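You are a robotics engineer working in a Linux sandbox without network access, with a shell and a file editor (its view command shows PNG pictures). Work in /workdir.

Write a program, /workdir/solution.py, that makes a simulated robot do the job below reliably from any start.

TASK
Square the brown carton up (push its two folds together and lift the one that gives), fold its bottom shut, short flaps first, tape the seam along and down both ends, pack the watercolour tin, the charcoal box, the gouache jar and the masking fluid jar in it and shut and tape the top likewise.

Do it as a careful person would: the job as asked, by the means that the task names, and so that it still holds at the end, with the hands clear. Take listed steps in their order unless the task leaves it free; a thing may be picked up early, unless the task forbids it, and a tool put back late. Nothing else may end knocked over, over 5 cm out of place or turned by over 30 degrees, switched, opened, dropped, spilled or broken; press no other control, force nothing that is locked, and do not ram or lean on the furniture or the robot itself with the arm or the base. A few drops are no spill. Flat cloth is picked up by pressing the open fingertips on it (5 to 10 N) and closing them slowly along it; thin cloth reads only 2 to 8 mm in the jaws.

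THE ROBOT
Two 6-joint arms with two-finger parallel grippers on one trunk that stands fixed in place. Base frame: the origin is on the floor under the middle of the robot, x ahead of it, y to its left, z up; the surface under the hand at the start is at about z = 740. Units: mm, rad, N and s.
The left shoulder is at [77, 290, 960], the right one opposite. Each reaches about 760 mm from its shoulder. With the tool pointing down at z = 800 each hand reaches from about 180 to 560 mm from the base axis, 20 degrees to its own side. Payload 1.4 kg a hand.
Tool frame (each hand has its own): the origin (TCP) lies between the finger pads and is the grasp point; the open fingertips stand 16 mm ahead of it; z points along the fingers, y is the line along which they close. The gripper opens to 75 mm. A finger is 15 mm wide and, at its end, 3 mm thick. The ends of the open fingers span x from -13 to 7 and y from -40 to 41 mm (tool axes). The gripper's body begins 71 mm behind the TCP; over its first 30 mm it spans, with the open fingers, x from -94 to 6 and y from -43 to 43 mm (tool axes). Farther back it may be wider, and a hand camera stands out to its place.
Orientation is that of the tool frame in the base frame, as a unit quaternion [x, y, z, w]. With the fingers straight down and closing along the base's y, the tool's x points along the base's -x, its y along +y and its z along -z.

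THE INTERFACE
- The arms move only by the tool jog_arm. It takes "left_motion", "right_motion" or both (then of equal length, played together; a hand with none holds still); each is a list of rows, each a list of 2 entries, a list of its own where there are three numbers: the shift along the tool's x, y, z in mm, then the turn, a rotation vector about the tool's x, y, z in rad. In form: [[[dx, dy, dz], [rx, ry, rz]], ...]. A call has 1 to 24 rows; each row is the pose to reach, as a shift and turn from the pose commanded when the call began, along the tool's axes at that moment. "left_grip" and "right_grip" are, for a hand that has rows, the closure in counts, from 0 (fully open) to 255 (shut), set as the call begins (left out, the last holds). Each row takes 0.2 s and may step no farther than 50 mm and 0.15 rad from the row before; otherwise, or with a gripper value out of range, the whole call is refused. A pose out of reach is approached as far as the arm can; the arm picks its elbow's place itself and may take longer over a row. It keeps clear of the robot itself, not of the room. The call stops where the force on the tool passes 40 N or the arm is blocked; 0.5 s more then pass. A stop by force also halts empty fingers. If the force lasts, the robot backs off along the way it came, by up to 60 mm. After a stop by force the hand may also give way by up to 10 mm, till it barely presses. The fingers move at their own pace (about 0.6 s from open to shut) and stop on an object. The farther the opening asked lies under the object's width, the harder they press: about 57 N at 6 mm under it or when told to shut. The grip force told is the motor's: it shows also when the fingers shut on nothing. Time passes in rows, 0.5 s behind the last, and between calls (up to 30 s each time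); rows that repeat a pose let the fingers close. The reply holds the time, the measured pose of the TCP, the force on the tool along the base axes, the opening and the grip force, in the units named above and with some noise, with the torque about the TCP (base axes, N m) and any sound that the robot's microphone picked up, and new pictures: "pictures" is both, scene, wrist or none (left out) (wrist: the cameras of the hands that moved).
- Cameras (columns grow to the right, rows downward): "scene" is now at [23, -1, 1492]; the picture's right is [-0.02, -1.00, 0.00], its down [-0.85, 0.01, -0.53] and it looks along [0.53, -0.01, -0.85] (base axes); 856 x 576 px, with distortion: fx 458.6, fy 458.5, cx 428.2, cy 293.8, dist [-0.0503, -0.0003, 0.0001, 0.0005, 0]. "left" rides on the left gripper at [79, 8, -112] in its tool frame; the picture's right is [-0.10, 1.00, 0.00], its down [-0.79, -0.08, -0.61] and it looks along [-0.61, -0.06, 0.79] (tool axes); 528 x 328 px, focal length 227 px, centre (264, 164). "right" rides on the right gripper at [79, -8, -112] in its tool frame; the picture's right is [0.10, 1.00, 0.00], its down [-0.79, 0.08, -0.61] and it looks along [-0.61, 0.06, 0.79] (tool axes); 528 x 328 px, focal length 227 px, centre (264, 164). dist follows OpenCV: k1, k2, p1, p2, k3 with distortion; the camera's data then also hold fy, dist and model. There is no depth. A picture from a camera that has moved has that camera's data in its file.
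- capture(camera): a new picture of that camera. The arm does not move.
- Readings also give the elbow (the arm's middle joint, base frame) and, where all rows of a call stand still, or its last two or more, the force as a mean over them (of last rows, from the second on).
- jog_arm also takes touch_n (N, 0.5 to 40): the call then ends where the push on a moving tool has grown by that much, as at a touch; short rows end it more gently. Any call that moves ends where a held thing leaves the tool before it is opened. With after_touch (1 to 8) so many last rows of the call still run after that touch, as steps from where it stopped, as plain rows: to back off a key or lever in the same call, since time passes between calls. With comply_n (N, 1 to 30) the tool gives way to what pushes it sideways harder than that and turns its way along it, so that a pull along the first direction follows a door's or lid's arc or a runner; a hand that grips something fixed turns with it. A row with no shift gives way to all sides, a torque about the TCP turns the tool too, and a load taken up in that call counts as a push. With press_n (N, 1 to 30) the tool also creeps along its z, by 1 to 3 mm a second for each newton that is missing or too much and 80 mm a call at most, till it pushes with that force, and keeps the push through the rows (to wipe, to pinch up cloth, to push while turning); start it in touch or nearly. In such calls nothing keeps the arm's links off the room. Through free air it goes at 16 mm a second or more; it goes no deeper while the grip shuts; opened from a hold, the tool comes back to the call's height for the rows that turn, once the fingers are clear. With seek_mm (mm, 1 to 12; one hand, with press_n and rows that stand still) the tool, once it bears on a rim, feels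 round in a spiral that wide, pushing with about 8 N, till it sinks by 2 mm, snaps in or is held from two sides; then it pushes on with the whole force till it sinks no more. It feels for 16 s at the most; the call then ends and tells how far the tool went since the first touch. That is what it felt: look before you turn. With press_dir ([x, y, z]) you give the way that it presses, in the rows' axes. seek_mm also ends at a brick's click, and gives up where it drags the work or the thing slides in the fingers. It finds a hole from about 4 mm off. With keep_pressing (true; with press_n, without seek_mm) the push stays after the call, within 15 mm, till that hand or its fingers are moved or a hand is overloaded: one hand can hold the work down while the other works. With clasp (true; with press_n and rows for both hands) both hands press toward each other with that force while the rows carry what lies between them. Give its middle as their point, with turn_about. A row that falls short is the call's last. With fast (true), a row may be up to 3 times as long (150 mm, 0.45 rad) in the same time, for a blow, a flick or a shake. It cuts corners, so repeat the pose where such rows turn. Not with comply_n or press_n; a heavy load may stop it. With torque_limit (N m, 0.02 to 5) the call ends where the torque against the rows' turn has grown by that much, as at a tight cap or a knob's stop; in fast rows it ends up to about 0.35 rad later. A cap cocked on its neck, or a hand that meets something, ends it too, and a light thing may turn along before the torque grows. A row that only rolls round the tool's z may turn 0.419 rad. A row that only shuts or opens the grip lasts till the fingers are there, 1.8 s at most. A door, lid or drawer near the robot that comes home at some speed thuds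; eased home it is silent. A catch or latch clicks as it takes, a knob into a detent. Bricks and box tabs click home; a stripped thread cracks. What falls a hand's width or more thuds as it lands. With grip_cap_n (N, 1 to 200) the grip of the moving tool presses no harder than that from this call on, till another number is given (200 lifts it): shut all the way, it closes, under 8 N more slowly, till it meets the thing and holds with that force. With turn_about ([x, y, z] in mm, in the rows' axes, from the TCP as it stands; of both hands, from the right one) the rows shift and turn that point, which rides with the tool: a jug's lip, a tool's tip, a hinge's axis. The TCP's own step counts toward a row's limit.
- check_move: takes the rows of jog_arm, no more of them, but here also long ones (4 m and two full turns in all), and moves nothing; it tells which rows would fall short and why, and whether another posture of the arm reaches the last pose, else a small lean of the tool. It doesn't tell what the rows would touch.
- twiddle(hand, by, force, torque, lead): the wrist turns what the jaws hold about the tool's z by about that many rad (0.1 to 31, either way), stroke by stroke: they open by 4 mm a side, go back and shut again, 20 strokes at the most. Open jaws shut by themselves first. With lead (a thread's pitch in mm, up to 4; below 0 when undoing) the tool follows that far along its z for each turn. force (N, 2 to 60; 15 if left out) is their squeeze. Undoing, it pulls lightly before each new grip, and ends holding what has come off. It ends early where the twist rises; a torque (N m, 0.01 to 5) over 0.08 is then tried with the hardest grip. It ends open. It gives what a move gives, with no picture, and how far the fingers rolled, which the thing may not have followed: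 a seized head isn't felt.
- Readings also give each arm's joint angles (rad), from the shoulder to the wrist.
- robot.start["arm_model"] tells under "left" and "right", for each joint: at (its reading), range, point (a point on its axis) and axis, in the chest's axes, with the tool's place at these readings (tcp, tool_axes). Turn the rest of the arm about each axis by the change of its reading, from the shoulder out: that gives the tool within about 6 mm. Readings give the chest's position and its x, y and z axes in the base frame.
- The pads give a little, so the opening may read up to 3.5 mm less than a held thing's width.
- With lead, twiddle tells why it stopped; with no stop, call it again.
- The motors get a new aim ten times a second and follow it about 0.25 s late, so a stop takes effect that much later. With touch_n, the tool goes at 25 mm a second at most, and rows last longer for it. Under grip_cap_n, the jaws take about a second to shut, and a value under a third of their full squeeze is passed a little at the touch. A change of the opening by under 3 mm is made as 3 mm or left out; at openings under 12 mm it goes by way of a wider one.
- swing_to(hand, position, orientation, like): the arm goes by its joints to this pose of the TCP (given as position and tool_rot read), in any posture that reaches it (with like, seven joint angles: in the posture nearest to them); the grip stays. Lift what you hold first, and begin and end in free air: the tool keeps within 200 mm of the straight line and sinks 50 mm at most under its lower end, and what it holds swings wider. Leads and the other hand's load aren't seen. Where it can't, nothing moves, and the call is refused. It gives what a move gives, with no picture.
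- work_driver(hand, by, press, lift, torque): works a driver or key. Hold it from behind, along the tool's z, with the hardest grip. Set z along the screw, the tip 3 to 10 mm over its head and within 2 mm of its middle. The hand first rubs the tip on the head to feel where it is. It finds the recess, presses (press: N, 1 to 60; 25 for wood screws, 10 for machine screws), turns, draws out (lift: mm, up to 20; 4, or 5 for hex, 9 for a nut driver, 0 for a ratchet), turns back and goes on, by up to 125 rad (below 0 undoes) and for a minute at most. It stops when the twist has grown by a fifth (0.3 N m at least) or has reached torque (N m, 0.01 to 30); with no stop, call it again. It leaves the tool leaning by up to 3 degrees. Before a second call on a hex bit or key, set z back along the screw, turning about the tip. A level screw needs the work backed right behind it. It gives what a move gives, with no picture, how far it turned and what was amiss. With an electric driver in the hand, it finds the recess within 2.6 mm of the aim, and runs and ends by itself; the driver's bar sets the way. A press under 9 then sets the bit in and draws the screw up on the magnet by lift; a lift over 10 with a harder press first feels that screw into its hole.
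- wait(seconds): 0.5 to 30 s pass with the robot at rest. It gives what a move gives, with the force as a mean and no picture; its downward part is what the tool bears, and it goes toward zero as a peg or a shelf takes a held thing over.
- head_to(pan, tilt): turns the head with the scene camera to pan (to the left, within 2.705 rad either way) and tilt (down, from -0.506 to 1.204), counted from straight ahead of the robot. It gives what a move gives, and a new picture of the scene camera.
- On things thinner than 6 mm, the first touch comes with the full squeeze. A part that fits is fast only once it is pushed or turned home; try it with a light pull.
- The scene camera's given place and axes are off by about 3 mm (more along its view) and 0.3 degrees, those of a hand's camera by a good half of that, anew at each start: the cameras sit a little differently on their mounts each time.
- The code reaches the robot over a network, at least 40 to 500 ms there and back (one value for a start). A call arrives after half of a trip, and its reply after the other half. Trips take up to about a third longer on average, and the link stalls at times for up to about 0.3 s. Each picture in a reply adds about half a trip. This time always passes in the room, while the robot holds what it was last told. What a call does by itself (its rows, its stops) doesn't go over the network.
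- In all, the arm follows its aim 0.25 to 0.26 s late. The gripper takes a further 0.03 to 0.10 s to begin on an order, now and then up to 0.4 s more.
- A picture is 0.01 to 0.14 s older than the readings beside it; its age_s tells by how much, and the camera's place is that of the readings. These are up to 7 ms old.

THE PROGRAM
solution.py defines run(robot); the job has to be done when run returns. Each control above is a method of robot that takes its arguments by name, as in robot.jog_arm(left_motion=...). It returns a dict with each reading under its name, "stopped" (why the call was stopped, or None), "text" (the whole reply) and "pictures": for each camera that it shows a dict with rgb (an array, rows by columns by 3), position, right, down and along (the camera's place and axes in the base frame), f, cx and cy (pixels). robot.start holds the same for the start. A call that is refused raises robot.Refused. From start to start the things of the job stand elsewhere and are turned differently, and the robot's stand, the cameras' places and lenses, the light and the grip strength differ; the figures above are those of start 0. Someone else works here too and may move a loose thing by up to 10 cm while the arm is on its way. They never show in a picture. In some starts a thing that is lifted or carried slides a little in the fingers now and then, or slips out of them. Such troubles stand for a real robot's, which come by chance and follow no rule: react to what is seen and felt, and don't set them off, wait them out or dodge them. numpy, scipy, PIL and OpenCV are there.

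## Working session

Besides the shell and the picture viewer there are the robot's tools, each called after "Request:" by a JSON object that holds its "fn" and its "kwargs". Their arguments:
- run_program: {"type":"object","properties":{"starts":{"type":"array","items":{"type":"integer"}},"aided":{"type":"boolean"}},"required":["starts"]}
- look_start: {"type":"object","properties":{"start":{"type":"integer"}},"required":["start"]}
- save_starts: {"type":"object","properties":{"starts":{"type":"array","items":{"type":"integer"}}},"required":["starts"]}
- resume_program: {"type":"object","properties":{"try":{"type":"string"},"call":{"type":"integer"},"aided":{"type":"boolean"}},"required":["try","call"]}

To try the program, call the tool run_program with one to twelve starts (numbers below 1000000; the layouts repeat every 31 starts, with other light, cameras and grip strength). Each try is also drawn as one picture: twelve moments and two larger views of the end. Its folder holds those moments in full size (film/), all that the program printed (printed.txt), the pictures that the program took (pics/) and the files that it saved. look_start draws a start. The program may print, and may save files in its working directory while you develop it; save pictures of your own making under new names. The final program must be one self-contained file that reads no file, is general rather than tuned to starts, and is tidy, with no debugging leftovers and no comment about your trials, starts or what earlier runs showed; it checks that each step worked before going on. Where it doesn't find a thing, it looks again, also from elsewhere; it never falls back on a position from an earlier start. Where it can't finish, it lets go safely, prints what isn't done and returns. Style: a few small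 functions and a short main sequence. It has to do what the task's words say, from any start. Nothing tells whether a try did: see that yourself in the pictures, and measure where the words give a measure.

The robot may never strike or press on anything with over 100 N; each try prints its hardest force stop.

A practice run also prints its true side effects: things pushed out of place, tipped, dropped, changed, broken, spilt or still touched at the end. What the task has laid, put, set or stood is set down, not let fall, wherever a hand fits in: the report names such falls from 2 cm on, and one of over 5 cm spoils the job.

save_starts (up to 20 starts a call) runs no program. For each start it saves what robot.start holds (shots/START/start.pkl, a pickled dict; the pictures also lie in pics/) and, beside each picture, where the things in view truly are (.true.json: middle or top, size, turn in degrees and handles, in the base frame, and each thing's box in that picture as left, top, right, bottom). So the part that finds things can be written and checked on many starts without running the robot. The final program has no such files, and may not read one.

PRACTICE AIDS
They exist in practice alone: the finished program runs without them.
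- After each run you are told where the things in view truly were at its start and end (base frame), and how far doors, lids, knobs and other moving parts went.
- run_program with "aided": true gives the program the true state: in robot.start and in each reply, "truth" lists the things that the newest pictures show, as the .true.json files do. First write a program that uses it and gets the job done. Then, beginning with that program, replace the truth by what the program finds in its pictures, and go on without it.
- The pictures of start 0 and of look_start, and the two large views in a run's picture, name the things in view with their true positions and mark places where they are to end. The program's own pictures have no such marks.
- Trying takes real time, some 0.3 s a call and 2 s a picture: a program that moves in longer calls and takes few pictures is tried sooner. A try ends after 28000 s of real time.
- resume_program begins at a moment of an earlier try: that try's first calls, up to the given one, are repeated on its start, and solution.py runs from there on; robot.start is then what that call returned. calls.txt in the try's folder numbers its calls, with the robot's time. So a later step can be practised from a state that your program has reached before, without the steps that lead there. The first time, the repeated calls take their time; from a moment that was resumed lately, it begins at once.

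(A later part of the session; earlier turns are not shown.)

```bash
cd /workdir; cat src/f_find.py src/g_items.py
```

```text
# ---------------------------------------------------------------- finding things

def match(views, thing, guess, spread):
    """Fit a thing to the views; gives its state and the share of its outline that matches."""
    state, counts = fit(lambda x: [(view, view.camera, thing.parts(x), thing.colour) for view in views],
                        guess, np.pad(spread, (0, len(guess) - len(spread))), (12, 8, 5, 3, 3))
    matched, seen = np.sum(counts, 0)
    whole = len(outline(views[0], views[0].camera, thing.parts(state)))
    return state, matched / max(seen, 0.4 * whole, 8)


def sight(rig, name, views, spread=None, reach=130, enough=0.62):
    """Update a thing from the views: where it should be, or else within reach of there. Tells how well it matches."""
    thing = rig.things[name]
    spread = thing.spread if spread is None else spread
    state, share = match(views, thing, thing.state, spread) if name in rig.known else (None, 0)
    low = np.maximum(thing.state[:2] - reach, (rig.front, -420 if name in ITEMS else -760))
    high = np.minimum(thing.state[:2] + reach, (rig.front + 470, rig.left_edge - 10))
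    yaws = thing.state[2] + (np.arange(-thing.period / 2, thing.period / 2, 4) if thing.period else np.zeros(1))
    taken = rig.gun.boxes() if name in ITEMS and "tape gun" in rig.known else []
    needed = share + 0.1 * (share >= enough)
    for view in views:
        if share < 0.8 and reach:
            found = match(views, thing, np.r_[search(view, thing, yaws, low, high, taken), thing.state[3:]], spread)
            if found[1] >= max(needed, share):
                state, share = found
    twins = [rig.things[other] for other in FLAT_ITEMS if name in FLAT_ITEMS and other != name
             and (other in rig.known or rig.things[other].level)]
    if share < enough or any(np.hypot(*(state[:2] - twin.state[:2])) < 25 for twin in twins):
        return 0
    thing.state = state
    rig.known.add(name)
    return share


def judge(rig, *shapes):
    """Find the carton, and tell which of the shapes fits it best; the first is the likeliest."""
    rig.stand_aside()
    carton, view, place, results = rig.carton, rig.look(), rig.carton.state[:3], []
    for shape in shapes:
        carton.state = np.r_[place, shape]
        share = sight(rig, "carton", [view], (20, 20, 10, 6 * (shape[0] > 10)), reach=250)
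        results.append((share * (1 if results else 1.04), carton.state))
        spy(rig, "judge", (share, *carton.state))
    best = int(np.argmax([share for share, _ in results]))
    share, carton.state = results[best]
    if not share:
        find(rig, "carton")
    return best


def find(rig, name, spread=None):
    """Look for a thing: from the head, then with the arms out of the way, then from the hands."""
    if not sight(rig, name, [rig.look()], spread):
        rig.stand_aside()
        if not sight(rig, name, [rig.look()], spread, reach=600):
            middle = np.r_[rig.things[name].state[:2], TABLE]
            for arm in rig.arms:
                for posture in outlooks(rig, arm, middle, 2):
                    rig.travel({arm: posture})
                    if sight(rig, name, [rig.look(arm)], spread, reach=300):
                        return rig.things[name]
                rig.travel({arm: ASIDE})
            rig.known -= {name} & set(ITEMS)
            raise Trouble(f"the {name} can't be found")
    return rig.things[name]


def approach(rig, name, choose, grips=None, spread=None):
    """Go to the poses that choose() gives first, and look from there; starts anew if the thing has moved."""
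    thing = rig.things[name]
    for _ in range(4):
        choice = choose()
        before = thing.frame
        widths = grips if isinstance(grips, dict) else {arm: grips for arm in choice[0] if grips is not None}
        rig.travel(choice[0], widths, hold=2)
        views = [rig.look(arm) for arm, goal in choice[0].items() if goal is not ASIDE] + [rig.look()]
        seen = sight(rig, name, views, spread, reach=0)
        if not seen:
            find(rig, name, spread)
        if near(before, thing.frame, 12, 0.15):
            if not seen:
                rig.travel(choice[0])
            return choice
        spy(rig, "moved", (name, apart(before, thing.frame)))
    raise Trouble(f"the {name} doesn't stay where it is seen")


def outlooks(rig, arm, middle, count):
    """Postures, as unlike as can be, in which the hand's camera looks at a point from its own side."""
    random, found = np.random.default_rng(1), []
    for distance in np.linspace(270, 720, 2500):
        way = heading(random.uniform(-110, 30) * arm.side, random.uniform(35, 88))
        eye = shift(*(middle - way * distance)) @ pointing(way, x=np.cross(UP, way))
        T = eye @ Rz(random.uniform(-100, 100)) @ Rx(-8) @ inv(arm.camera)
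        if arm.slack(T) > 0.2 and 850 < T[2, 3] < 1080:
            found.append(arm.solve(T))
    found = np.array(found)
    centres, radii = arm.balls(found)
    own_side = (arm.side * (centres[..., 1] - np.clip(middle[1], -120, 0)) - radii).min(-1) > 15
    found = found[own_side & (arm.clearance(found, rig.boxes()) > 45)][:90]
    chosen = list(found[:1])
    while 0 < len(chosen) < count:
        chosen.append(found[np.linalg.norm(found[:, None] - chosen, axis=2).min(1).argmax()])
    order = [arm.q]
    while chosen:
        order.append(chosen.pop(int(np.linalg.norm(chosen - order[-1], axis=1).argmin())))
    return order[1:]


def face_carton(view, carton):
    """Turn the flat carton's frame so that its +y points to the fold next to the slits in its upper side."""
    def brightness(y):
        strips = [[(x, y + dy, 11) for x in (-105, -90, -75, -60, 60, 75, 90, 105)] for dy in range(-8, 9)]
        return view.sample(view.colours["light"], view.project(at(carton.frame, strips))).mean(1).min()

    carton.state[2] = wrap(carton.state[2] + 180 * (brightness(-33) < brightness(33)))


def survey(rig):
    """Find the table, the leaflet that stands on it, and the things of the job."""
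    rig.stand_aside()
    rig.call("head_to", pan=-0.08, tilt=1.0)
    view = rig.look()
    rig.front, rig.left_edge = table_edges(view)
    leaflet = Thing("leaflet", "paper", [np.vstack([patch([0], (-210, 210), 0), patch([150], (-210, 210), 265)])], [], 360, 10)
    leaflet.state[:2] = rig.front + 400, -200
    sheet = spot(*search(view, leaflet, np.arange(-24, 25, 2), (rig.front + 300, -450), (rig.front + 520, 0)))
    rig.fixed.append(Box(sheet @ Ry(29.5), (-4, 200), (-215, 215), (-10, 310)))
    rig.back = at(sheet, patch([0], (-210, 210), 0))[:, 0].min()
    rig.gun.state[1] = -500
    for name in rig.things:
        if not sight(rig, name, [view], reach=450):
            find(rig, name)
    face_carton(view, rig.carton)
    clutter = clutter_edge(view, rig.front, rig.gun.state[1] - 135)
    rig.fixed.append(Box(np.eye(4), (rig.front + 85, 1200), (-1500, clutter + 15), (0, 930)))
    rig.work = spot(max(410, rig.front + 70), np.clip(rig.gun.state[1] + 420, -125, -40))
    return view


def calibrate(rig, head_view):
    """Fit the arms' joint offsets and the cameras' mounts to views of the things from many postures."""
    middle, shots = np.r_[rig.carton.state[:2], TABLE], []
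    for postures in zip(*(outlooks(rig, arm, middle, 6) for arm in rig.arms)):
        rig.travel(dict(zip(rig.arms, postures)), hold=4)
        shots += [(rig.look(arm), arm, arm.q) for arm in rig.arms]
    things = list(rig.things.values())

    def nudge(x):
        return shift(*x[:3]) @ turn(x[3:])

    def own(x, arm):
        return np.split(x[6:21] if arm is rig.left else x[21:36], (6, 9))

    def scene(x, count):
        cameras = [(head_view, head_view.camera @ nudge(x[:6]))]
        for view, arm, q in shots:
            offset, base, mount = own(x, arm)
            cameras.append((view, shift(*base) @ links(arm.side, q + offset)[-1] @ arm.camera @ nudge(mount)))
        parts = [thing.parts(np.r_[x[36 + 3 * i:39 + 3 * i], thing.state[3:]]) for i, thing in enumerate(things[:count])]
        return [(view, camera, p, thing.colour) for view, camera in cameras for p, thing in zip(parts, things)]

    arm_spread = [0.012, 0.012, 0.015, 0.04, 0.03, 0.05, 10, 4, 3] + [1.5] * 3 + [0.003] * 3
    guess = np.concatenate([np.zeros(36)] + [thing.state[:3] for thing in things])
    spread = np.concatenate([[3, 3, 4] + [0.005] * 3, arm_spread, arm_spread] + [thing.spread for thing in things])
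    x, _ = fit(lambda x: scene(x, 1), guess, spread * (np.arange(len(guess)) < 39), (40, 28, 18, 10, 6))
    x, counts = fit(lambda x: scene(x, len(things)), guess, spread, (8, 5, 3, 3), x)
    matched, seen = np.sum(counts[::len(things)], 0)
    if matched < 0.8 * seen:
        raise Trouble("the views of the hands and the head don't agree")
    rig.head = rig.head @ nudge(x[:6])
    for arm in rig.arms:
        arm.offset, base, mount = own(x, arm)
        arm.base, arm.camera = shift(*base), arm.camera @ nudge(mount)
        arm.goal = arm.frames(arm.want)[-1]
    rig.fixed[1].span[0, 1] = 165 + max(0, *(arm.base[0, 3] for arm in rig.arms))
    for i, thing in enumerate(things):
        thing.state[:3] = x[36 + 3 * i:39 + 3 * i]


# ---------------------------------------------------------------- picking and placing

PITCHES = -15, 0, 12, 24, 34, 42, 48, 52, 56, 60
HANDOVER = Box(spot(400, 0), (-99, 100), (-90, 70), (0, 99))


def hand_corners(arm, T, width):
    """The corners of the fingertips, and those of the rest of the hand."""
    tips = Box(T, (-13, 7), (-width / 2 - 3, width / 2 + 3), (15, 16))
    rest = [Box(T, (-62, 7), (-width / 2 - 25, width / 2 + 25), (-71, -58)), Box(T, (-94, 6), (-43, 43), (-88, -71)),
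            Box(T, (77, 103), (8 * arm.side - 13, 8 * arm.side + 13), (-133, -107))]
    return tips.corners(), np.vstack([box.corners() for box in rest])


def lowest(arm, T, width):
    """How far the fingertips, and how far the rest of the hand, reach below the TCP."""
    return [T[2, 3] - corners[:, 2].min() for corners in hand_corners(arm, T, width)]


def grasps(arm, thing):
    """Ways to take a thing, the plainest first: their cost, and the tool's pose in the thing's frame as it shuts
    and once it has shut."""
    found = []
    for (place, cost, twist, tilt), pitch in itertools.product(thing.ways_to_hold(), PITCHES):
        hand = Ry(-pitch) @ pointing(-UP, x=-X)
        turned = place @ Rz(twist) @ hand @ Rx(tilt)
        tips, rest = lowest(arm, turned, 75)
        height = max(tips + 4, rest + 5, thing.height - 14)
        held = up(place @ hand, height)
        gap = min(Box(np.eye(4), *part).distance(hand_corners(arm, held, thing.width)[1]).min() for part in thing.blocks)
        if gap > 4 and height - lowest(arm, turned, -thing.width)[0] < thing.height - 12:
            found.append((cost + abs(pitch) / 40 + abs(twist) / 12 + abs(tilt) / 10, up(turned, height), held))
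    return sorted(found, key=lambda way: way[0])


def hover(T, height=60):
    return up(T @ shift(z=-0.4 * height), 0.7 * height)


def room(rig, arm, T, name, width=75):
    """How far the open hand keeps from all but the named thing, at a pose and above it; negative if out of reach."""
    poses = T, hover(T)
    if min(map(arm.slack, poses)) < 0.07 or any(near(P, B, 30, 0.3) for B in arm.barred for P in poses):
        return -99
    width, arm.width = arm.width, width
    gap = arm.clearance(np.array([arm.solve(P) for P in poses]), rig.boxes(but=[name])[1:]).min()
    arm.width = width
    return gap


def free_places(rig, name, keep_off=()):
    """Places for an item that are clear of all else and of the given boxes, with their cost: the near and roomy ones
    first, and those along the table's left edge where room has to be kept."""
    item = rig.things[name]
    places = np.mgrid[rig.front + 30:660:16, rig.left_edge - 30:-150:-12, -180:180:22.5].reshape(3, -1).T
    places = places[np.abs(places[:, 2]) < (135 if item.period else 91)]
    rims = np.array([at(spot(x, y, item.state[2] + yaw), item.rim) for x, y, yaw in places])
    gaps = [box.distance(rims).min(1) - 3 * (box in keep_off) for box in [*rig.boxes(but=[name])[1:], *keep_off]]
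    margin = np.minimum(rims[..., 0] - rig.front, rig.left_edge - rims[..., 1]).min(1)
    cost = np.hypot(*(places[:, :2] - item.state[:2]).T) / 200 + np.abs(places[:, 2]) / 150
    cost += np.maximum(places[:, 0] - 520, 0) / 100 - np.interp(np.min(gaps, 0), (11, 22, 45), (0, 1.2, 2))
    cost += bool(keep_off) * (rig.left_edge - rims[..., 1].min(1)) / 80
    return [(cost[i], spot(*places[i, :2], item.state[2] + places[i, 2]))
            for i in np.argsort(cost) if margin[i] > 7 and min(gap[i] for gap in gaps) > 11]


def best_move(rig, name, places):
    """The hand, the grasp and the one of the places that make the plainest and roomiest move; None if there is none."""
    item, best = rig.things[name], (np.inf, None)
    for arm in rig.arms:
        ways = [(cost - min(gap, 12) / 8, shut, held) for cost, shut, held in grasps(arm, item)
                if (gap := room(rig, arm, item.frame @ shut, name)) > -1]
        for cost, shut, held in sorted(ways, key=lambda way: way[0])[:60]:
            for price, place in places[:600]:
                if cost + price - 1.5 > best[0] - 0.1:
                    break
                gap = room(rig, arm, place @ held, name)
                if gap > -1 and cost + price - min(gap, 12) / 8 < best[0]:
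                    best = cost + price - min(gap, 12) / 8, (arm, shut, held, place)
    return best[1]


def holds(arm):
    return abs(arm.width - arm.held.width + 1) < 6


def check_hold(arm):
    if not holds(arm):
        raise Trouble(f"the {arm.held.name} isn't in the fingers")


def pick(rig, arm, name, shut, held):
    """From above a thing: take a last look, go down, shut the fingers on it and lift it."""
    thing = rig.things[name]
    before = thing.frame
    rig.move({arm: hover(before @ shut, 32)}, settle=1)
    share = sight(rig, name, [rig.look(arm), rig.look()])
    spy(rig, "last look", (name, share, *apart(before, thing.frame)))
    if not near(before, thing.frame, 14, 0.2):
        raise Trouble(f"the {name} has been moved")
    T = thing.frame @ shut
    rig.homes.setdefault(name, thing.frame)
    rig.move({arm: [hover(T, 28), T]}, step=10)
    if not near(arm.pose, T, 18, 0.12):
        arm.barred.append(T)
        raise Trouble(f"the fingers don't get round the {name}")
    rig.grip({arm: 0}, thing.cap)
    arm.held, arm.grasp = thing, held
    rig.known.discard(name)
    check_hold(arm)
    rig.move({arm: hover(T, 35)}, step=15)


def put(rig, arm, place):
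    """Carry the held thing to a place on the table, set it down, and look how it lies."""
    thing, T = arm.held, place @ arm.grasp
    rig.travel({arm: hover(T, 35)}, settle=1)
    check_hold(arm)
    rig.move({arm: T}, step=10)
    if arm.pose[2, 3] > T[2, 3] + 16:
        arm.barred.append(T)
        raise Trouble(f"the {thing.name} doesn't come down on the table")
    arm.held = None
    thing.expect(place)
    rig.known.add(thing.name)
    rig.move({arm: up(T, -1.5)})
    rig.grip({arm: 75})
    rig.move({arm: hover(T)}, hold=2)
    share = sight(rig, thing.name, [rig.look(arm), rig.look()])
    spy(rig, "put look", (thing.name, share, *apart(place, thing.frame)))
    if not share and not sight(rig, thing.name, [rig.look()], enough=0.75):
        rig.stand_aside()
        if not sight(rig, thing.name, [rig.look()], enough=0.75):
            rig.known.discard(thing.name)
            raise Trouble(f"the {thing.name} doesn't lie as it was put")


def handy_places(rig, name):
    """Free places at which the left hand takes an item with ease."""
    def cost(place):
        way = place[:2, 3] - (60, 300)
        askew = wrap(yaw_of(place) - np.degrees(np.arctan2(*way[::-1])), 180) if rig.things[name].period else 0
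        return abs(askew) / 30 + abs(np.hypot(*way) - 440) / 60

    return sorted(((price + cost(place), place) for price, place in free_places(rig, name)), key=lambda entry: entry[0])


def move_thing(rig, name, places, relay=True):
    """Put a thing in one of the places that places() lists."""
    def choose():
        move = best_move(rig, name, places())
        if not move and relay and name in ITEMS:
            bring_near(rig, name)
            move = best_move(rig, name, places())
        if not move:
            raise Trouble(f"no hand can move the {name}")
        return {move[0]: hover(thing.frame @ move[1]), rig.other(move[0]): ASIDE}, *move

    thing = rig.things[name]
    _, arm, shut, held, place = approach(rig, name, choose, 75)
    pick(rig, arm, name, shut, held)
    put(rig, arm, place)


def items_in(rig, zone, margin):
    """The items that lie in a zone, from left to right."""
    items = [rig.things[name] for name in ITEMS if name in rig.known]
    return [item.name for item in sorted(items, key=lambda item: -item.state[1])
            if min(box.distance(at(item.frame, item.rim)).min() for box in zone) < margin]


def bring_near(rig, name):
    """Carry an item to where it is easy to take; if need be, clear the way to it and turn it first."""
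    def stuck():
        return not best_move(rig, name, handy_places(rig, name))

    x, y, _ = rig.things[name].state
    lane = Box(spot(x, y, np.degrees(np.arctan2(y - 300, x - 60))), (-200, 30), (-85, 85), (0, 99))
    for other in items_in(rig, [lane], 0):
        if other != name and stuck() and best_move(rig, other, free_places(rig, other, [lane, HANDOVER])):
            move_thing(rig, other, lambda: free_places(rig, other, [lane, HANDOVER]), relay=False)
    for _ in range(2):
        if stuck():
            shove(rig, name, (-44, 44), 11)
            rig.stand_aside()
            find(rig, name)
    move_thing(rig, name, lambda: handy_places(rig, name), relay=False)


def clear(rig, zone, margin):
    for _ in range(8):
        names = items_in(rig, zone, margin)
        if not names:
            return
        attempt(rig, move_thing, names[0], lambda: free_places(rig, names[0], zone))
    raise Trouble("the items can't be cleared out of the way")


def touching(rig, arm, name, point, frames, rolls=(0,), width=75):
    """The tool's pose, in a thing's frame, for the fingertips to stay at a point of it all along its way;
    None if there is none."""
    halfway = frames[len(frames) // 2]
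    x, y, _ = at(halfway, point)
    outward = np.degrees(np.arctan2(y - 300 * arm.side, x - 60)) - yaw_of(halfway)
    for pitch, swerve, roll in itertools.product((15, 25, 35, 43, 50, 56, 62), (0, -20, 20, -40, 40), rolls):
        T = shift(*point) @ Rz(outward + swerve) @ Ry(-pitch) @ lean(0, 0) @ Rz(roll) @ shift(3 if roll else -7, 0, -16)
        if T[2, 3] > lowest(arm, T, width)[1] + 4 and all(room(rig, arm, F @ T, name, width) > 0 for F in frames):
            return T
    return None


def drag(rig, name, poses, frames, force):
    """From above: set the fingertips down with this force, and slide a thing with them through the frames."""
    start = rig.things[name].frame
    rig.move({arm: up(start @ T, 3) for arm, T in poses.items()}, step=15, settle=1)
    rig.move({arm: start @ T for arm, T in poses.items()}, dict.fromkeys(poses, -force * UP), hold=2)
    rig.move({arm: [F @ T for F in frames] for arm, T in poses.items()}, step=14, angle=0.06, settle=1)
    rig.relax({arm: hover(frames[-1] @ T) for arm, T in poses.items()})


def shove(rig, name, places, height):
    """Push on the side of a flat item, at one of the places along it: at an end to turn it, high up to lay it flat."""
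    item = rig.things[name]
    hand = rig.left if item.state[1] > -60 else rig.right

    def choose():
        shoulder = at(inv(item.frame), (60, 300 * hand.side, 0))
        side = np.sign(shoulder[1])
        for along, length in itertools.product(sorted(places, key=lambda along: along * shoulder[0]), (72, 56)):
            frames = [item.frame @ shift(-along * way / 130, -side * way) for way in np.linspace(0, length, 7)]
            T = touching(rig, hand, name, (along, side * (item.width / 2 + 14), height), frames, (90, -90), 0)
            if T is not None:
                return {hand: hover(item.frame @ T), rig.other(hand): ASIDE}, {hand: T}, frames[:-1]
        raise Trouble(f"no hand gets at the {name}")

    if name not in FLAT_ITEMS:
        raise Trouble(f"no hand reaches the {name}")
    drag(rig, name, *approach(rig, name, choose, 0)[1:], 0)


def shows_in_carton(rig, name, level):
    """Look into the open carton with the right hand. If the item shows in it, it counts as packed, at this level."""
    item, carton = rig.things[name], rig.carton
    rig.travel({rig.right: carton.frame @ shift(0, -35, 205) @ Rz(90) @ pointing(-UP, x=-X), rig.left: ASIDE}, hold=2)
    item.level = level
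    rig.known.add(name)
    share = sight(rig, name, [rig.look(rig.right)], reach=110, enough=0.45)
    rig.known.discard(name)
    spy(rig, "packed", (share, at(inv(carton.frame), item.frame[:3, 3])))
    if not share or Box(carton.frame, *block(120, 180, 100)).distance(item.frame[:3, 3]) > 0:
        item.level = 0
    return item.level > 0


def seek(rig, name, odd):
    """Look for an item from the head and from a hand. Tells whether it lies in the odd stance, not the proper one."""
    def found(reach):
        for stance in 0, odd:
            item.lie(stance)
            rig.known.discard(name)
            share = sight(rig, name, views, reach=reach, enough=0.35 if stance else 0.62)
            spy(rig, "stance", (name, stance, share, item.state))
            if share:
                return stance
        item.lie(0)
        return None

    rig.stand_aside()
    item, views = rig.things[name], [rig.look()]
    found(300)
    hand = rig.left if item.state[1] > -120 else rig.right
    for posture in outlooks(rig, hand, np.r_[item.state[:2], TABLE], 2):
        rig.travel({hand: posture}, hold=3)
        views.append(rig.look(hand))
    stance = found(150)
    if stance is None:
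        raise Trouble(f"the {name} is lost")
    return stance == odd


def recover(rig, name):
    """Find an item that has slipped from the fingers, and lay it flat if it stands on its edge."""
    item = rig.things[name]
    if rig.carton.state[8] == 3 and apart(item.frame, rig.carton.frame)[0] < 220 and shows_in_carton(rig, name, 8):
        return
    if seek(rig, name, -1) and name in FLAT_ITEMS:
        shove(rig, name, (0, -25, 25), item.height - 7)
        seek(rig, name, 1)


def refresh(rig):
    """Look whether anything on the table has moved, and for whatever has slipped from the fingers."""
    view = rig.look()
    loose = [name for name in ("tape gun", *ITEMS) if not rig.things[name].level]
    for name in loose:
        if name in rig.known or name not in ITEMS:
            sight(rig, name, [view])
    for name in loose:
        if name not in rig.known and name in ITEMS:
            recover(rig, name)
```

```bash
cd /workdir; cat src/h_square.py src/i_turn.py src/j_flaps.py
```

```text
# ---------------------------------------------------------------- squaring the carton up

def flat_way(rig):
    """The frames that the flat carton passes as it is slid, and then turned, to where both hands reach its folds."""
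    now = rig.carton.frame
    depth = max(121 * cos(a) + 172 * abs(sin(a)) for a in np.linspace(0, yaw_of(now), 7))
    middle = min(rig.work[0, 3], rig.back - depth - 20), np.clip(rig.gun.state[1] + 370, -230, -85)
    slid, turned = spot(*middle, yaw_of(now)), spot(*middle)
    return [blend(A, B, s) for A, B in ((now, slid), (slid, turned)) for s in np.linspace(0, 1, 7)]


def work_zone(rig):
    """The room that the standing carton takes as it is turned, and what it will put out of reach behind it."""
    behind = [Box(np.eye(4), (x, 1000), (-400, y), (0, 999)) for x, y in ((690, 0), (520, -70))]
    return [Box(rig.work @ Rz(yaw), (-75, 75), (-105, 105), (0, 240)) for yaw in (-15, 0, 20, 40, 60, 80)] + behind


def flat_zone(rig):
    """The room that the flat carton takes on its way, and the left hand at its fold."""
    way = flat_way(rig)
    return [Box(F, (-121, 121), (-172, 172), (0, 15)) for F in way] + [Box(way[-1], (-10, 100), (0, 280), (0, 99))]


def place_flat(rig):
    """Clear the items away and slide the flat carton into place: with both hands, where the left one reaches it."""
    def choose():
        frames = [F for F in flat_way(rig) if abs(wrap(yaw_of(F) - rig.carton.state[2])) < 45]
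        halfway = inv(blend(frames[0], frames[-1], 0.5))[:3, :3]
        poses = {arm: touching(rig, arm, "carton", halfway @ (-10, 95 * arm.side, 11), frames) for arm in rig.arms}
        if any(T is None for T in poses.values()):
            frames = frames[:7]
            poses = {rig.right: touching(rig, rig.right, "carton", (0, 0, 11), frames)}
        if poses[rig.right] is None:
            raise Trouble("no hand can slide the carton")
        return {arm: hover(frames[0] @ poses[arm]) if arm in poses else ASIDE for arm in rig.arms}, poses, frames

    for _ in range(6):
        clear(rig, work_zone(rig) + flat_zone(rig), 10)
        if near(rig.carton.frame, flat_way(rig)[-1], 15, 0.13):
            return
        _, poses, frames = approach(rig, "carton", choose, 75)
        drag(rig, "carton", poses, frames, 6)
        rig.carton.expect(frames[-1])
        find(rig, "carton")
    raise Trouble("the flat carton can't be slid into place")


def feel_table(rig, poses):
    """Touch the table with the shut fingertips, and correct the arms' heights by it."""
    rig.move(poses, step=12)
    rig.move({arm: up(T, 730 - at(T, TIP)[2]) for arm, T in poses.items()}, step=5, hold=2)
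    for arm in poses:
        arm.base = up(arm.base, TABLE - at(arm.pose, patch((-13, 7), (-3, 3), 16))[:, 2].min())
        arm.goal = arm.frames(arm.want)[-1]


def open_up(rig):
    """Push the two folds together, lift the right one, and bend the walls past square so that they spring back to it.

    A fold gives only when pushed on its seam. With one finger on the table, each hand's upper finger is just that high."""
    carton, left, right = rig.carton, rig.left, rig.right
    edge = {left: (0, -3, 16), right: (0, 6.5, 16)}

    def finger(arm, y, z, tilt):
        return fingertip(carton.frame, (0, y, z), Rx(-arm.side * tilt) @ pointing(-UP, y=Y), edge[arm])

    def at_folds(gap, height=0):
        return {left: finger(left, 170.5 + gap, 3 + height, 30), right: finger(right, -170.5 - gap, 8.5 + height, 40)}

    def on_wall(angle, radius, gap):
        inward, height = arc(angle - 90, radius, gap)
        return finger(right, inward - 30, height + 3.6, 40)

    def squeeze(angle, force, down):
        diagonal = carton.frame[:3, :3] @ unit([0, 200 + 140 * cos(angle), -140 * sin(angle)])
        return {left: -max(force - 6, 0.6 * force) * diagonal * (1, 1, 0) - down * UP,
                right: force * diagonal - 2 * UP * (angle == 0)}

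    def shear(*stages):
        for angle, force, radius, gap, tilt in stages:
            rig.move({left: finger(left, 170.5, 6 * sin(tilt), tilt), right: on_wall(angle, radius, gap)},
                     squeeze(angle, force, 5 + force / 5), step=8)
            spy(rig, "square", angle)
        return np.linalg.norm(at(left.pose, edge[left]) - at(right.pose, edge[right]))

    approach(rig, "carton", lambda: [at_folds(15, 55)], {left: 0, right: 7})
    feel_table(rig, at_folds(15, 8))
    rig.move(at_folds(15, 8), step=12)
    rig.move(at_folds(9, 1), step=5, settle=1)
    rig.move(at_folds(0), squeeze(0, 3, 1), step=5)
    rig.move(at_folds(0), squeeze(0, 3, 10))
    rig.move(at_folds(0), squeeze(0, 24, 10))
    flat = shear((7, 28, 140, 0, 30))
    if shear((13, 24, 140, 0, 30), (20, 17, 140, 0, 30), (30, 12, 140, 0, 30), (42, 9, 140, 0, 30)) > flat - 3:
        shear((7, 10, 140, 0, 30))
        rig.relax(at_folds(15, 8), step=8)
        raise Trouble("the folds don't give")
    shear((60, 6, 140, 0, 30), (80, 4, 138, 1, 36), (95, 2, 135, 2, 45), (110, 1.5, 130, 2, 52), (120, 1, 124, 2, 54))
    rig.relax({left: [finger(left, 205, 40, 54), finger(left, 280, 180, 50)]})
    rig.move({right: [on_wall(angle, 118, 2) for angle in (130, 140, 150)]}, step=10, hold=2)
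    spy(rig, "square", 150)
    rig.relax({right: [finger(right, y, z, 40) for y, z in ((45, 112), (15, 147), (-20, 187))]}, step=15)
    carton.expect(carton.frame @ shift(y=72))


def square_up(rig):
    for _ in range(3):
        shape = judge(rig, *((angle, 0, 0, 0, 0, 0) for angle in (2, 85, 60, 40, 22)))
        if rig.carton.state[3] > 72:
            return
        if shape:
            break
        place_flat(rig)
        open_up(rig)
    raise Trouble("the carton isn't square")


# ---------------------------------------------------------------- moving the carton between both hands

def clasping(rig, frame, pitches, toes, gap=0):
    """Both hands with their fingers aslant on the end walls, on either side of a frame's origin."""
    poses = {}
    for arm, pitch, toe in zip(rig.arms, pitches, toes):
        along = heading(0, pitch)
        hand = pointing(sin(toe) * along - arm.side * cos(toe) * Y, x=np.cross(Y, along))
        contact = -1, -9 * np.sign(hand[:3, 1] @ along), 14
        poses[arm] = arm.eased(fingertip(frame, (0, arm.side * (103 + gap), 0), hand, contact))
    return poses


def above(rig, frame, pitches, toes):
    """Both hands clear of the end walls and looking at them."""
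    return clasping(rig, up(frame, 60), np.where(np.greater(pitches, 90), 60, pitches), np.add(toes, 10), 40)


def standing_clasp(rig, frame, lift=0):
    """The frame between the fingertips, and the hands' pitches and toes, that hold the standing carton at a frame."""
    turned = np.clip(yaw_of(frame) / 55, 0, 1)
    pitches = np.add((45 + (40 if rig.carton.state[8] == 3 else 15) * turned, 40 - 12 * turned), max(0, 380 - frame[0, 3]) / 2.5)
    return up(frame, rig.carton.top[2, 3] - TABLE - 37 + lift), pitches, (50 + 8 * turned,) * 2


def carry(rig, way, force):
    """Clasp the carton and move it. way() lists the frames between the fingertips, with the hands' pitches and toes."""
    def squeeze(frame):
        return rig.both(lambda side: -side * force * frame[:3, 1])

    clear(rig, work_zone(rig), 0)
    approach(rig, "carton", lambda: [above(rig, *way()[0])], 12)
    stages = way()
    rig.move(clasping(rig, *stages[0], 14), settle=1)
    rig.move(clasping(rig, *stages[0]), step=5, hold=0)
    rig.move(clasping(rig, *stages[0]), squeeze(stages[0][0]), hold=2)
    for stage in stages[1:]:
        rig.move(clasping(rig, *stage), squeeze(stage[0]), step=12, hold=0)
        spy(rig, "carry", 0)
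        if np.linalg.norm(at(rig.left.pose, TIP) - at(rig.right.pose, TIP)) < 180:
            raise Trouble("the carton has slipped from between the hands")
    rig.relax(clasping(rig, *stages[-1], 25), step=12)
    rig.move(above(rig, *stages[-1]))


def tip_over(rig, turns):
    """Give the carton a quarter turn away from the robot: in the air at first, then about its far edge on the table."""
    carton = rig.carton

    def way():
        corners = at(inv(carton.frame), np.vstack(carton.parts(carton.state)))
        pivot = corners[:, 2].max() - 37
        ahead = corners[:, 0].max()
        edges = carton.frame @ shift(ahead), rig.work @ shift(-carton.middle(carton.state))
        stages = (0, 0), (0, 14), (15, 17), (30, 19), (45, 17), (58, 10), (68, 2), (79, -1), (90, -3)
        return [(up(blend(*edges, min(angle / 58, 1)), lift) @ shift(*at(Ry(angle), (-ahead, 0, pivot))),
                 [24 + 74 * min(angle / 72, 1)] * 2, (48, 48)) for angle, lift in stages]

    shapes = [(88, 0, 0, 0, 0, turns), (88, *[90 * (turns == 2)] * 4, turns - 1)]
    for _ in range(3):
        if judge(rig, *shapes) == 0:
            return
        if carton.state[0] < 375:
            swivel(rig, 0)
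        carry(rig, way, 10)
        carton.expect(rig.work)
    raise Trouble("the carton can't be tipped over")


def swivel(rig, yaw):
    """Slide the standing carton to the work place, turned by this angle."""
    carton, goal = rig.carton, rig.work @ Rz(yaw)

    def way():
        stages = [(0, 0)] + [(share, 4) for share in np.linspace(0, 1, 6)[1:]] + [(1, -1)]
        return [standing_clasp(rig, blend(carton.frame, goal, share), lift) for share, lift in stages]

    for _ in range(3):
        if near(carton.frame, goal, 22, 0.14):
            return
        carry(rig, way, 7.5)
        carton.expect(goal)
        find(rig, "carton")
    raise Trouble("the carton can't be turned")


def lead_by_flap(rig, place):
    """Slide and turn the open carton with the right hand, by its near long flap."""
    carton, hand, goal = rig.carton, rig.right, place(rig)

    def pinch(frame):
        inward, height = arc(carton.state[7], 54, 0)
        return frame @ shift(inward - 72, 0, carton.top[2, 3] - TABLE + height) @ lean(0, 25, x=-Y)

    for _ in range(3):
        if near(carton.frame, goal, 22, 0.14):
            return
        approach(rig, "carton", lambda: [{hand: up(pinch(carton.frame), 65), rig.left: ASIDE}], 50)
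        rig.move({hand: pinch(carton.frame)}, step=15)
        rig.grip({hand: 0})
        if not 1 < hand.width < 8:
            raise Trouble("the fingers missed the flap")
        rig.move({hand: [pinch(blend(carton.frame, goal, s)) for s in np.linspace(0, 1, 8)]}, step=14, angle=0.07, settle=1)
        rig.grip({hand: 50})
        rig.move({hand: up(pinch(goal), 65)})
        carton.expect(goal)
        find(rig, "carton")
    raise Trouble("the carton can't be slid into place")


# ---------------------------------------------------------------- the flaps

SHORT, LONG = 4, 6


def arc(angle, radius, gap):
    """How far inward and upward of its hinge a point lies that keeps a gap behind a folded flap."""
    return radius * sin(angle) - gap * cos(angle), radius * cos(angle) + gap * sin(angle)


def at_short_flaps(rig, inward, height, tilt, roll=0):
    """Both hands at the short flaps. A roll of 90 turns the fingers' straight backs to the end walls."""
    return rig.both(lambda side: fingertip(rig.carton.top, (roll / 4 - 12, side * (101 - inward), height - 6),
                                           lean(15 - roll / 18, -side * tilt, x=heading(180 - side * roll, 0)), (-3, 0, 16)))


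def on_short_flaps(rig, angle, force):
    return rig.both(lambda side: force * rig.carton.frame[:3, :3] @ (0, -side * cos(angle), -sin(angle)))


def flaps_at(rig, pair, *angles):
    """Look at the carton; tells whether both flaps of a pair stand at the first of the angles rather than another."""
    shapes = np.tile(rig.carton.state[3:], (len(angles) ** 2, 1))
    shapes[:, pair - 3:pair - 1] = list(itertools.product(angles, repeat=2))
    return judge(rig, *shapes) == 0


def open_short_flaps(rig):
    """Bend the short flaps outward, to make room for the hand."""
    flaps_at(rig, SHORT, 0, -57)
    approach(rig, "carton", lambda: [at_short_flaps(rig, 26, 110, 10)], 0)
    rig.move(at_short_flaps(rig, 24, 55, 10), settle=1)
    for angle, force in ((0, 1), (-25, 3), (-55, 4), (-85, 4), (-112, 4)):
        rig.move(at_short_flaps(rig, *arc(angle, 55, -4), 10), on_short_flaps(rig, angle, -force), step=12, hold=0)
    spy(rig, "open", 0)
    rig.relax(at_short_flaps(rig, *arc(-60, 55, -4), 10), step=15, hold=0)
    rig.move(at_short_flaps(rig, -15, 105, 10))
    if not flaps_at(rig, SHORT, -57, 0):
        raise Trouble("a short flap doesn't stay open")


def true_up(rig):
    """Pinch both short flaps with the hands held square, which squares the standing carton's walls."""
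    def astride(height):
        return rig.both(lambda side: rig.carton.top @ shift(0, side * 102, height) @ lean(35, 0))

    approach(rig, "carton", lambda: [astride(105)], 50)
    rig.move(astride(46), step=15, settle=1)
    rig.grip(dict.fromkeys(rig.arms, 0))
    rig.move(astride(46), settle=1)
    spy(rig, "true", 0)
    rig.grip(dict.fromkeys(rig.arms, 50))
    rig.move(astride(105))
    judge(rig, (86, *rig.carton.state[4:]))
    if abs(rig.carton.state[3] - 90) > 8:
        raise Trouble("the carton's walls are askew")


def fold_short_flaps(rig):
    """Fold both short flaps in, and so far down that they spring back to level."""
    def at_angle(angle, gap=0):
        tilt = np.interp(angle, (-60, 0, 100, 120, 140, 165), (55, 36, 36, 32, 26, 16))
        roll = np.interp(angle, (10, 90), (0, 90))
        gap += 2 + 3 * cos(roll) + 10 * sin(roll) * abs(cos(angle + tilt))
        return *arc(angle, np.interp(angle, (-30, 40), (47, 56)), gap), tilt, roll

    start = -57 * (rig.carton.state[8] == 3)
    flaps_at(rig, SHORT, start, -25, 92)
    if abs(rig.carton.state[3] - 90) > 5.5 and not rig.carton.state[4:6].any():
        true_up(rig)
    outward, low, tilt, _ = at_angle(start, 19)
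    approach(rig, "carton", lambda: [at_short_flaps(rig, outward - 22, low + 30, tilt)], 0)
    rig.move(at_short_flaps(rig, outward, low, tilt), settle=1)
    for angle in *np.linspace(start, 120, 7), 140, 155, 165:
        rig.move(at_short_flaps(rig, *at_angle(angle)), on_short_flaps(rig, angle, 3.5 * (angle > start)),
                 step=12, angle=0.14, hold=2 * (angle == 165))
    spy(rig, "shorts", 0)
    if max(np.hypot(*(arm.pose - arm.goal)[1:3, 3]) for arm in rig.arms) > 16:
        raise Trouble("the short flaps don't go down")
    for angle, force in ((140, 2), (115, 1), (92, 0)):
        rig.move(at_short_flaps(rig, *at_angle(angle)), on_short_flaps(rig, angle, force), step=7, hold=0)
    rig.move(at_short_flaps(rig, 35, 90, 40, 90))
    spy(rig, "shorts", 1)
    if not flaps_at(rig, SHORT, 92, -40):
        raise Trouble("a short flap doesn't stay shut")


def fold_long_flaps(rig):
    """Fold both long flaps down at once; they spring half way back.

    The fingertips slide on the card, so each pushes square to its flap, and the carton is watched since it shifts."""
    carton = rig.carton

    def at_flaps(inward, height, along):
        return rig.both(lambda side: fingertip(carton.top, (side * (inward - 71), side * along, height - 2),
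                                               lean(20, -side * 54, x=side * Y)))

    def reached(arm):
        x, _, z = at(inv(carton.top) @ arm.pose, (0, 0, 16))
        return np.degrees(np.arctan2(arm.side * x + 71, z + 2) + 6 / max(np.hypot(arm.side * x + 71, z + 2), 30))

    def fold_to(angle, angles, forces):
        across = {arm: carton.frame[:3, :3] @ (arm.side * cos(a), 0, -sin(a)) for arm, a in angles.items()}
        rig.move(at_flaps(*arc(angle, 54, 6), np.interp(angle, (0, 50, 90), (-9, 0, 7))),
                 {arm: forces[arm] * across[arm] for arm in rig.arms}, step=10)
        spy(rig, "longs", (round(angle), *(round(reached(arm)) for arm in rig.arms), *carton.state[:3].round()))
        return {arm: (arm.goal - arm.pose)[:3, 3] @ across[arm] for arm in rig.arms}

    flaps_at(rig, LONG, 0, 40)
    if not near(carton.frame, rig.work, 60, 0.25):
        swivel(rig, 0)
    approach(rig, "carton", lambda: [at_flaps(-24, 98, 20)], 0)
    rig.move(at_flaps(-22, 56, -9), settle=1)
    for angle, force in (0, 1), (8, 4), (18, 5.5), (30, 6.5):
        forces = dict.fromkeys(rig.arms, force)
        lags = fold_to(angle, dict.fromkeys(rig.arms, angle), forces)
    for _ in range(12):
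        carton.state[6:8] = np.clip([reached(rig.right), reached(rig.left)], 0, 90)
        sight(rig, "carton", [rig.look()], (8, 5, 3, 0, 0, 0, 6, 6), reach=0)
        angles = {arm: reached(arm) for arm in rig.arms}
        if min(angles.values()) > 82:
            break
        aim = min(min(angles.values()) + 15, 93)
        forces = {arm: np.clip(forces[arm] + 0.15 * lags[arm], 3, 11) for arm in rig.arms}
        lags = fold_to(aim, {arm: (angles[arm] + aim) / 2 for arm in rig.arms}, forces)
        if max(apart(arm.pose, arm.goal)[0] for arm in rig.arms) > 30:
            raise Trouble("the long flaps jam")
    else:
        raise Trouble("the long flaps don't go down")
    fold_to(93, dict.fromkeys(rig.arms, 88), dict.fromkeys(rig.arms, 8))
    rig.relax(at_flaps(42, 78, 18), step=12, hold=0)
    rig.move(at_flaps(25, 90, 110))
    if not flaps_at(rig, LONG, 50, 0):
        raise Trouble("a long flap doesn't stay bent")
```

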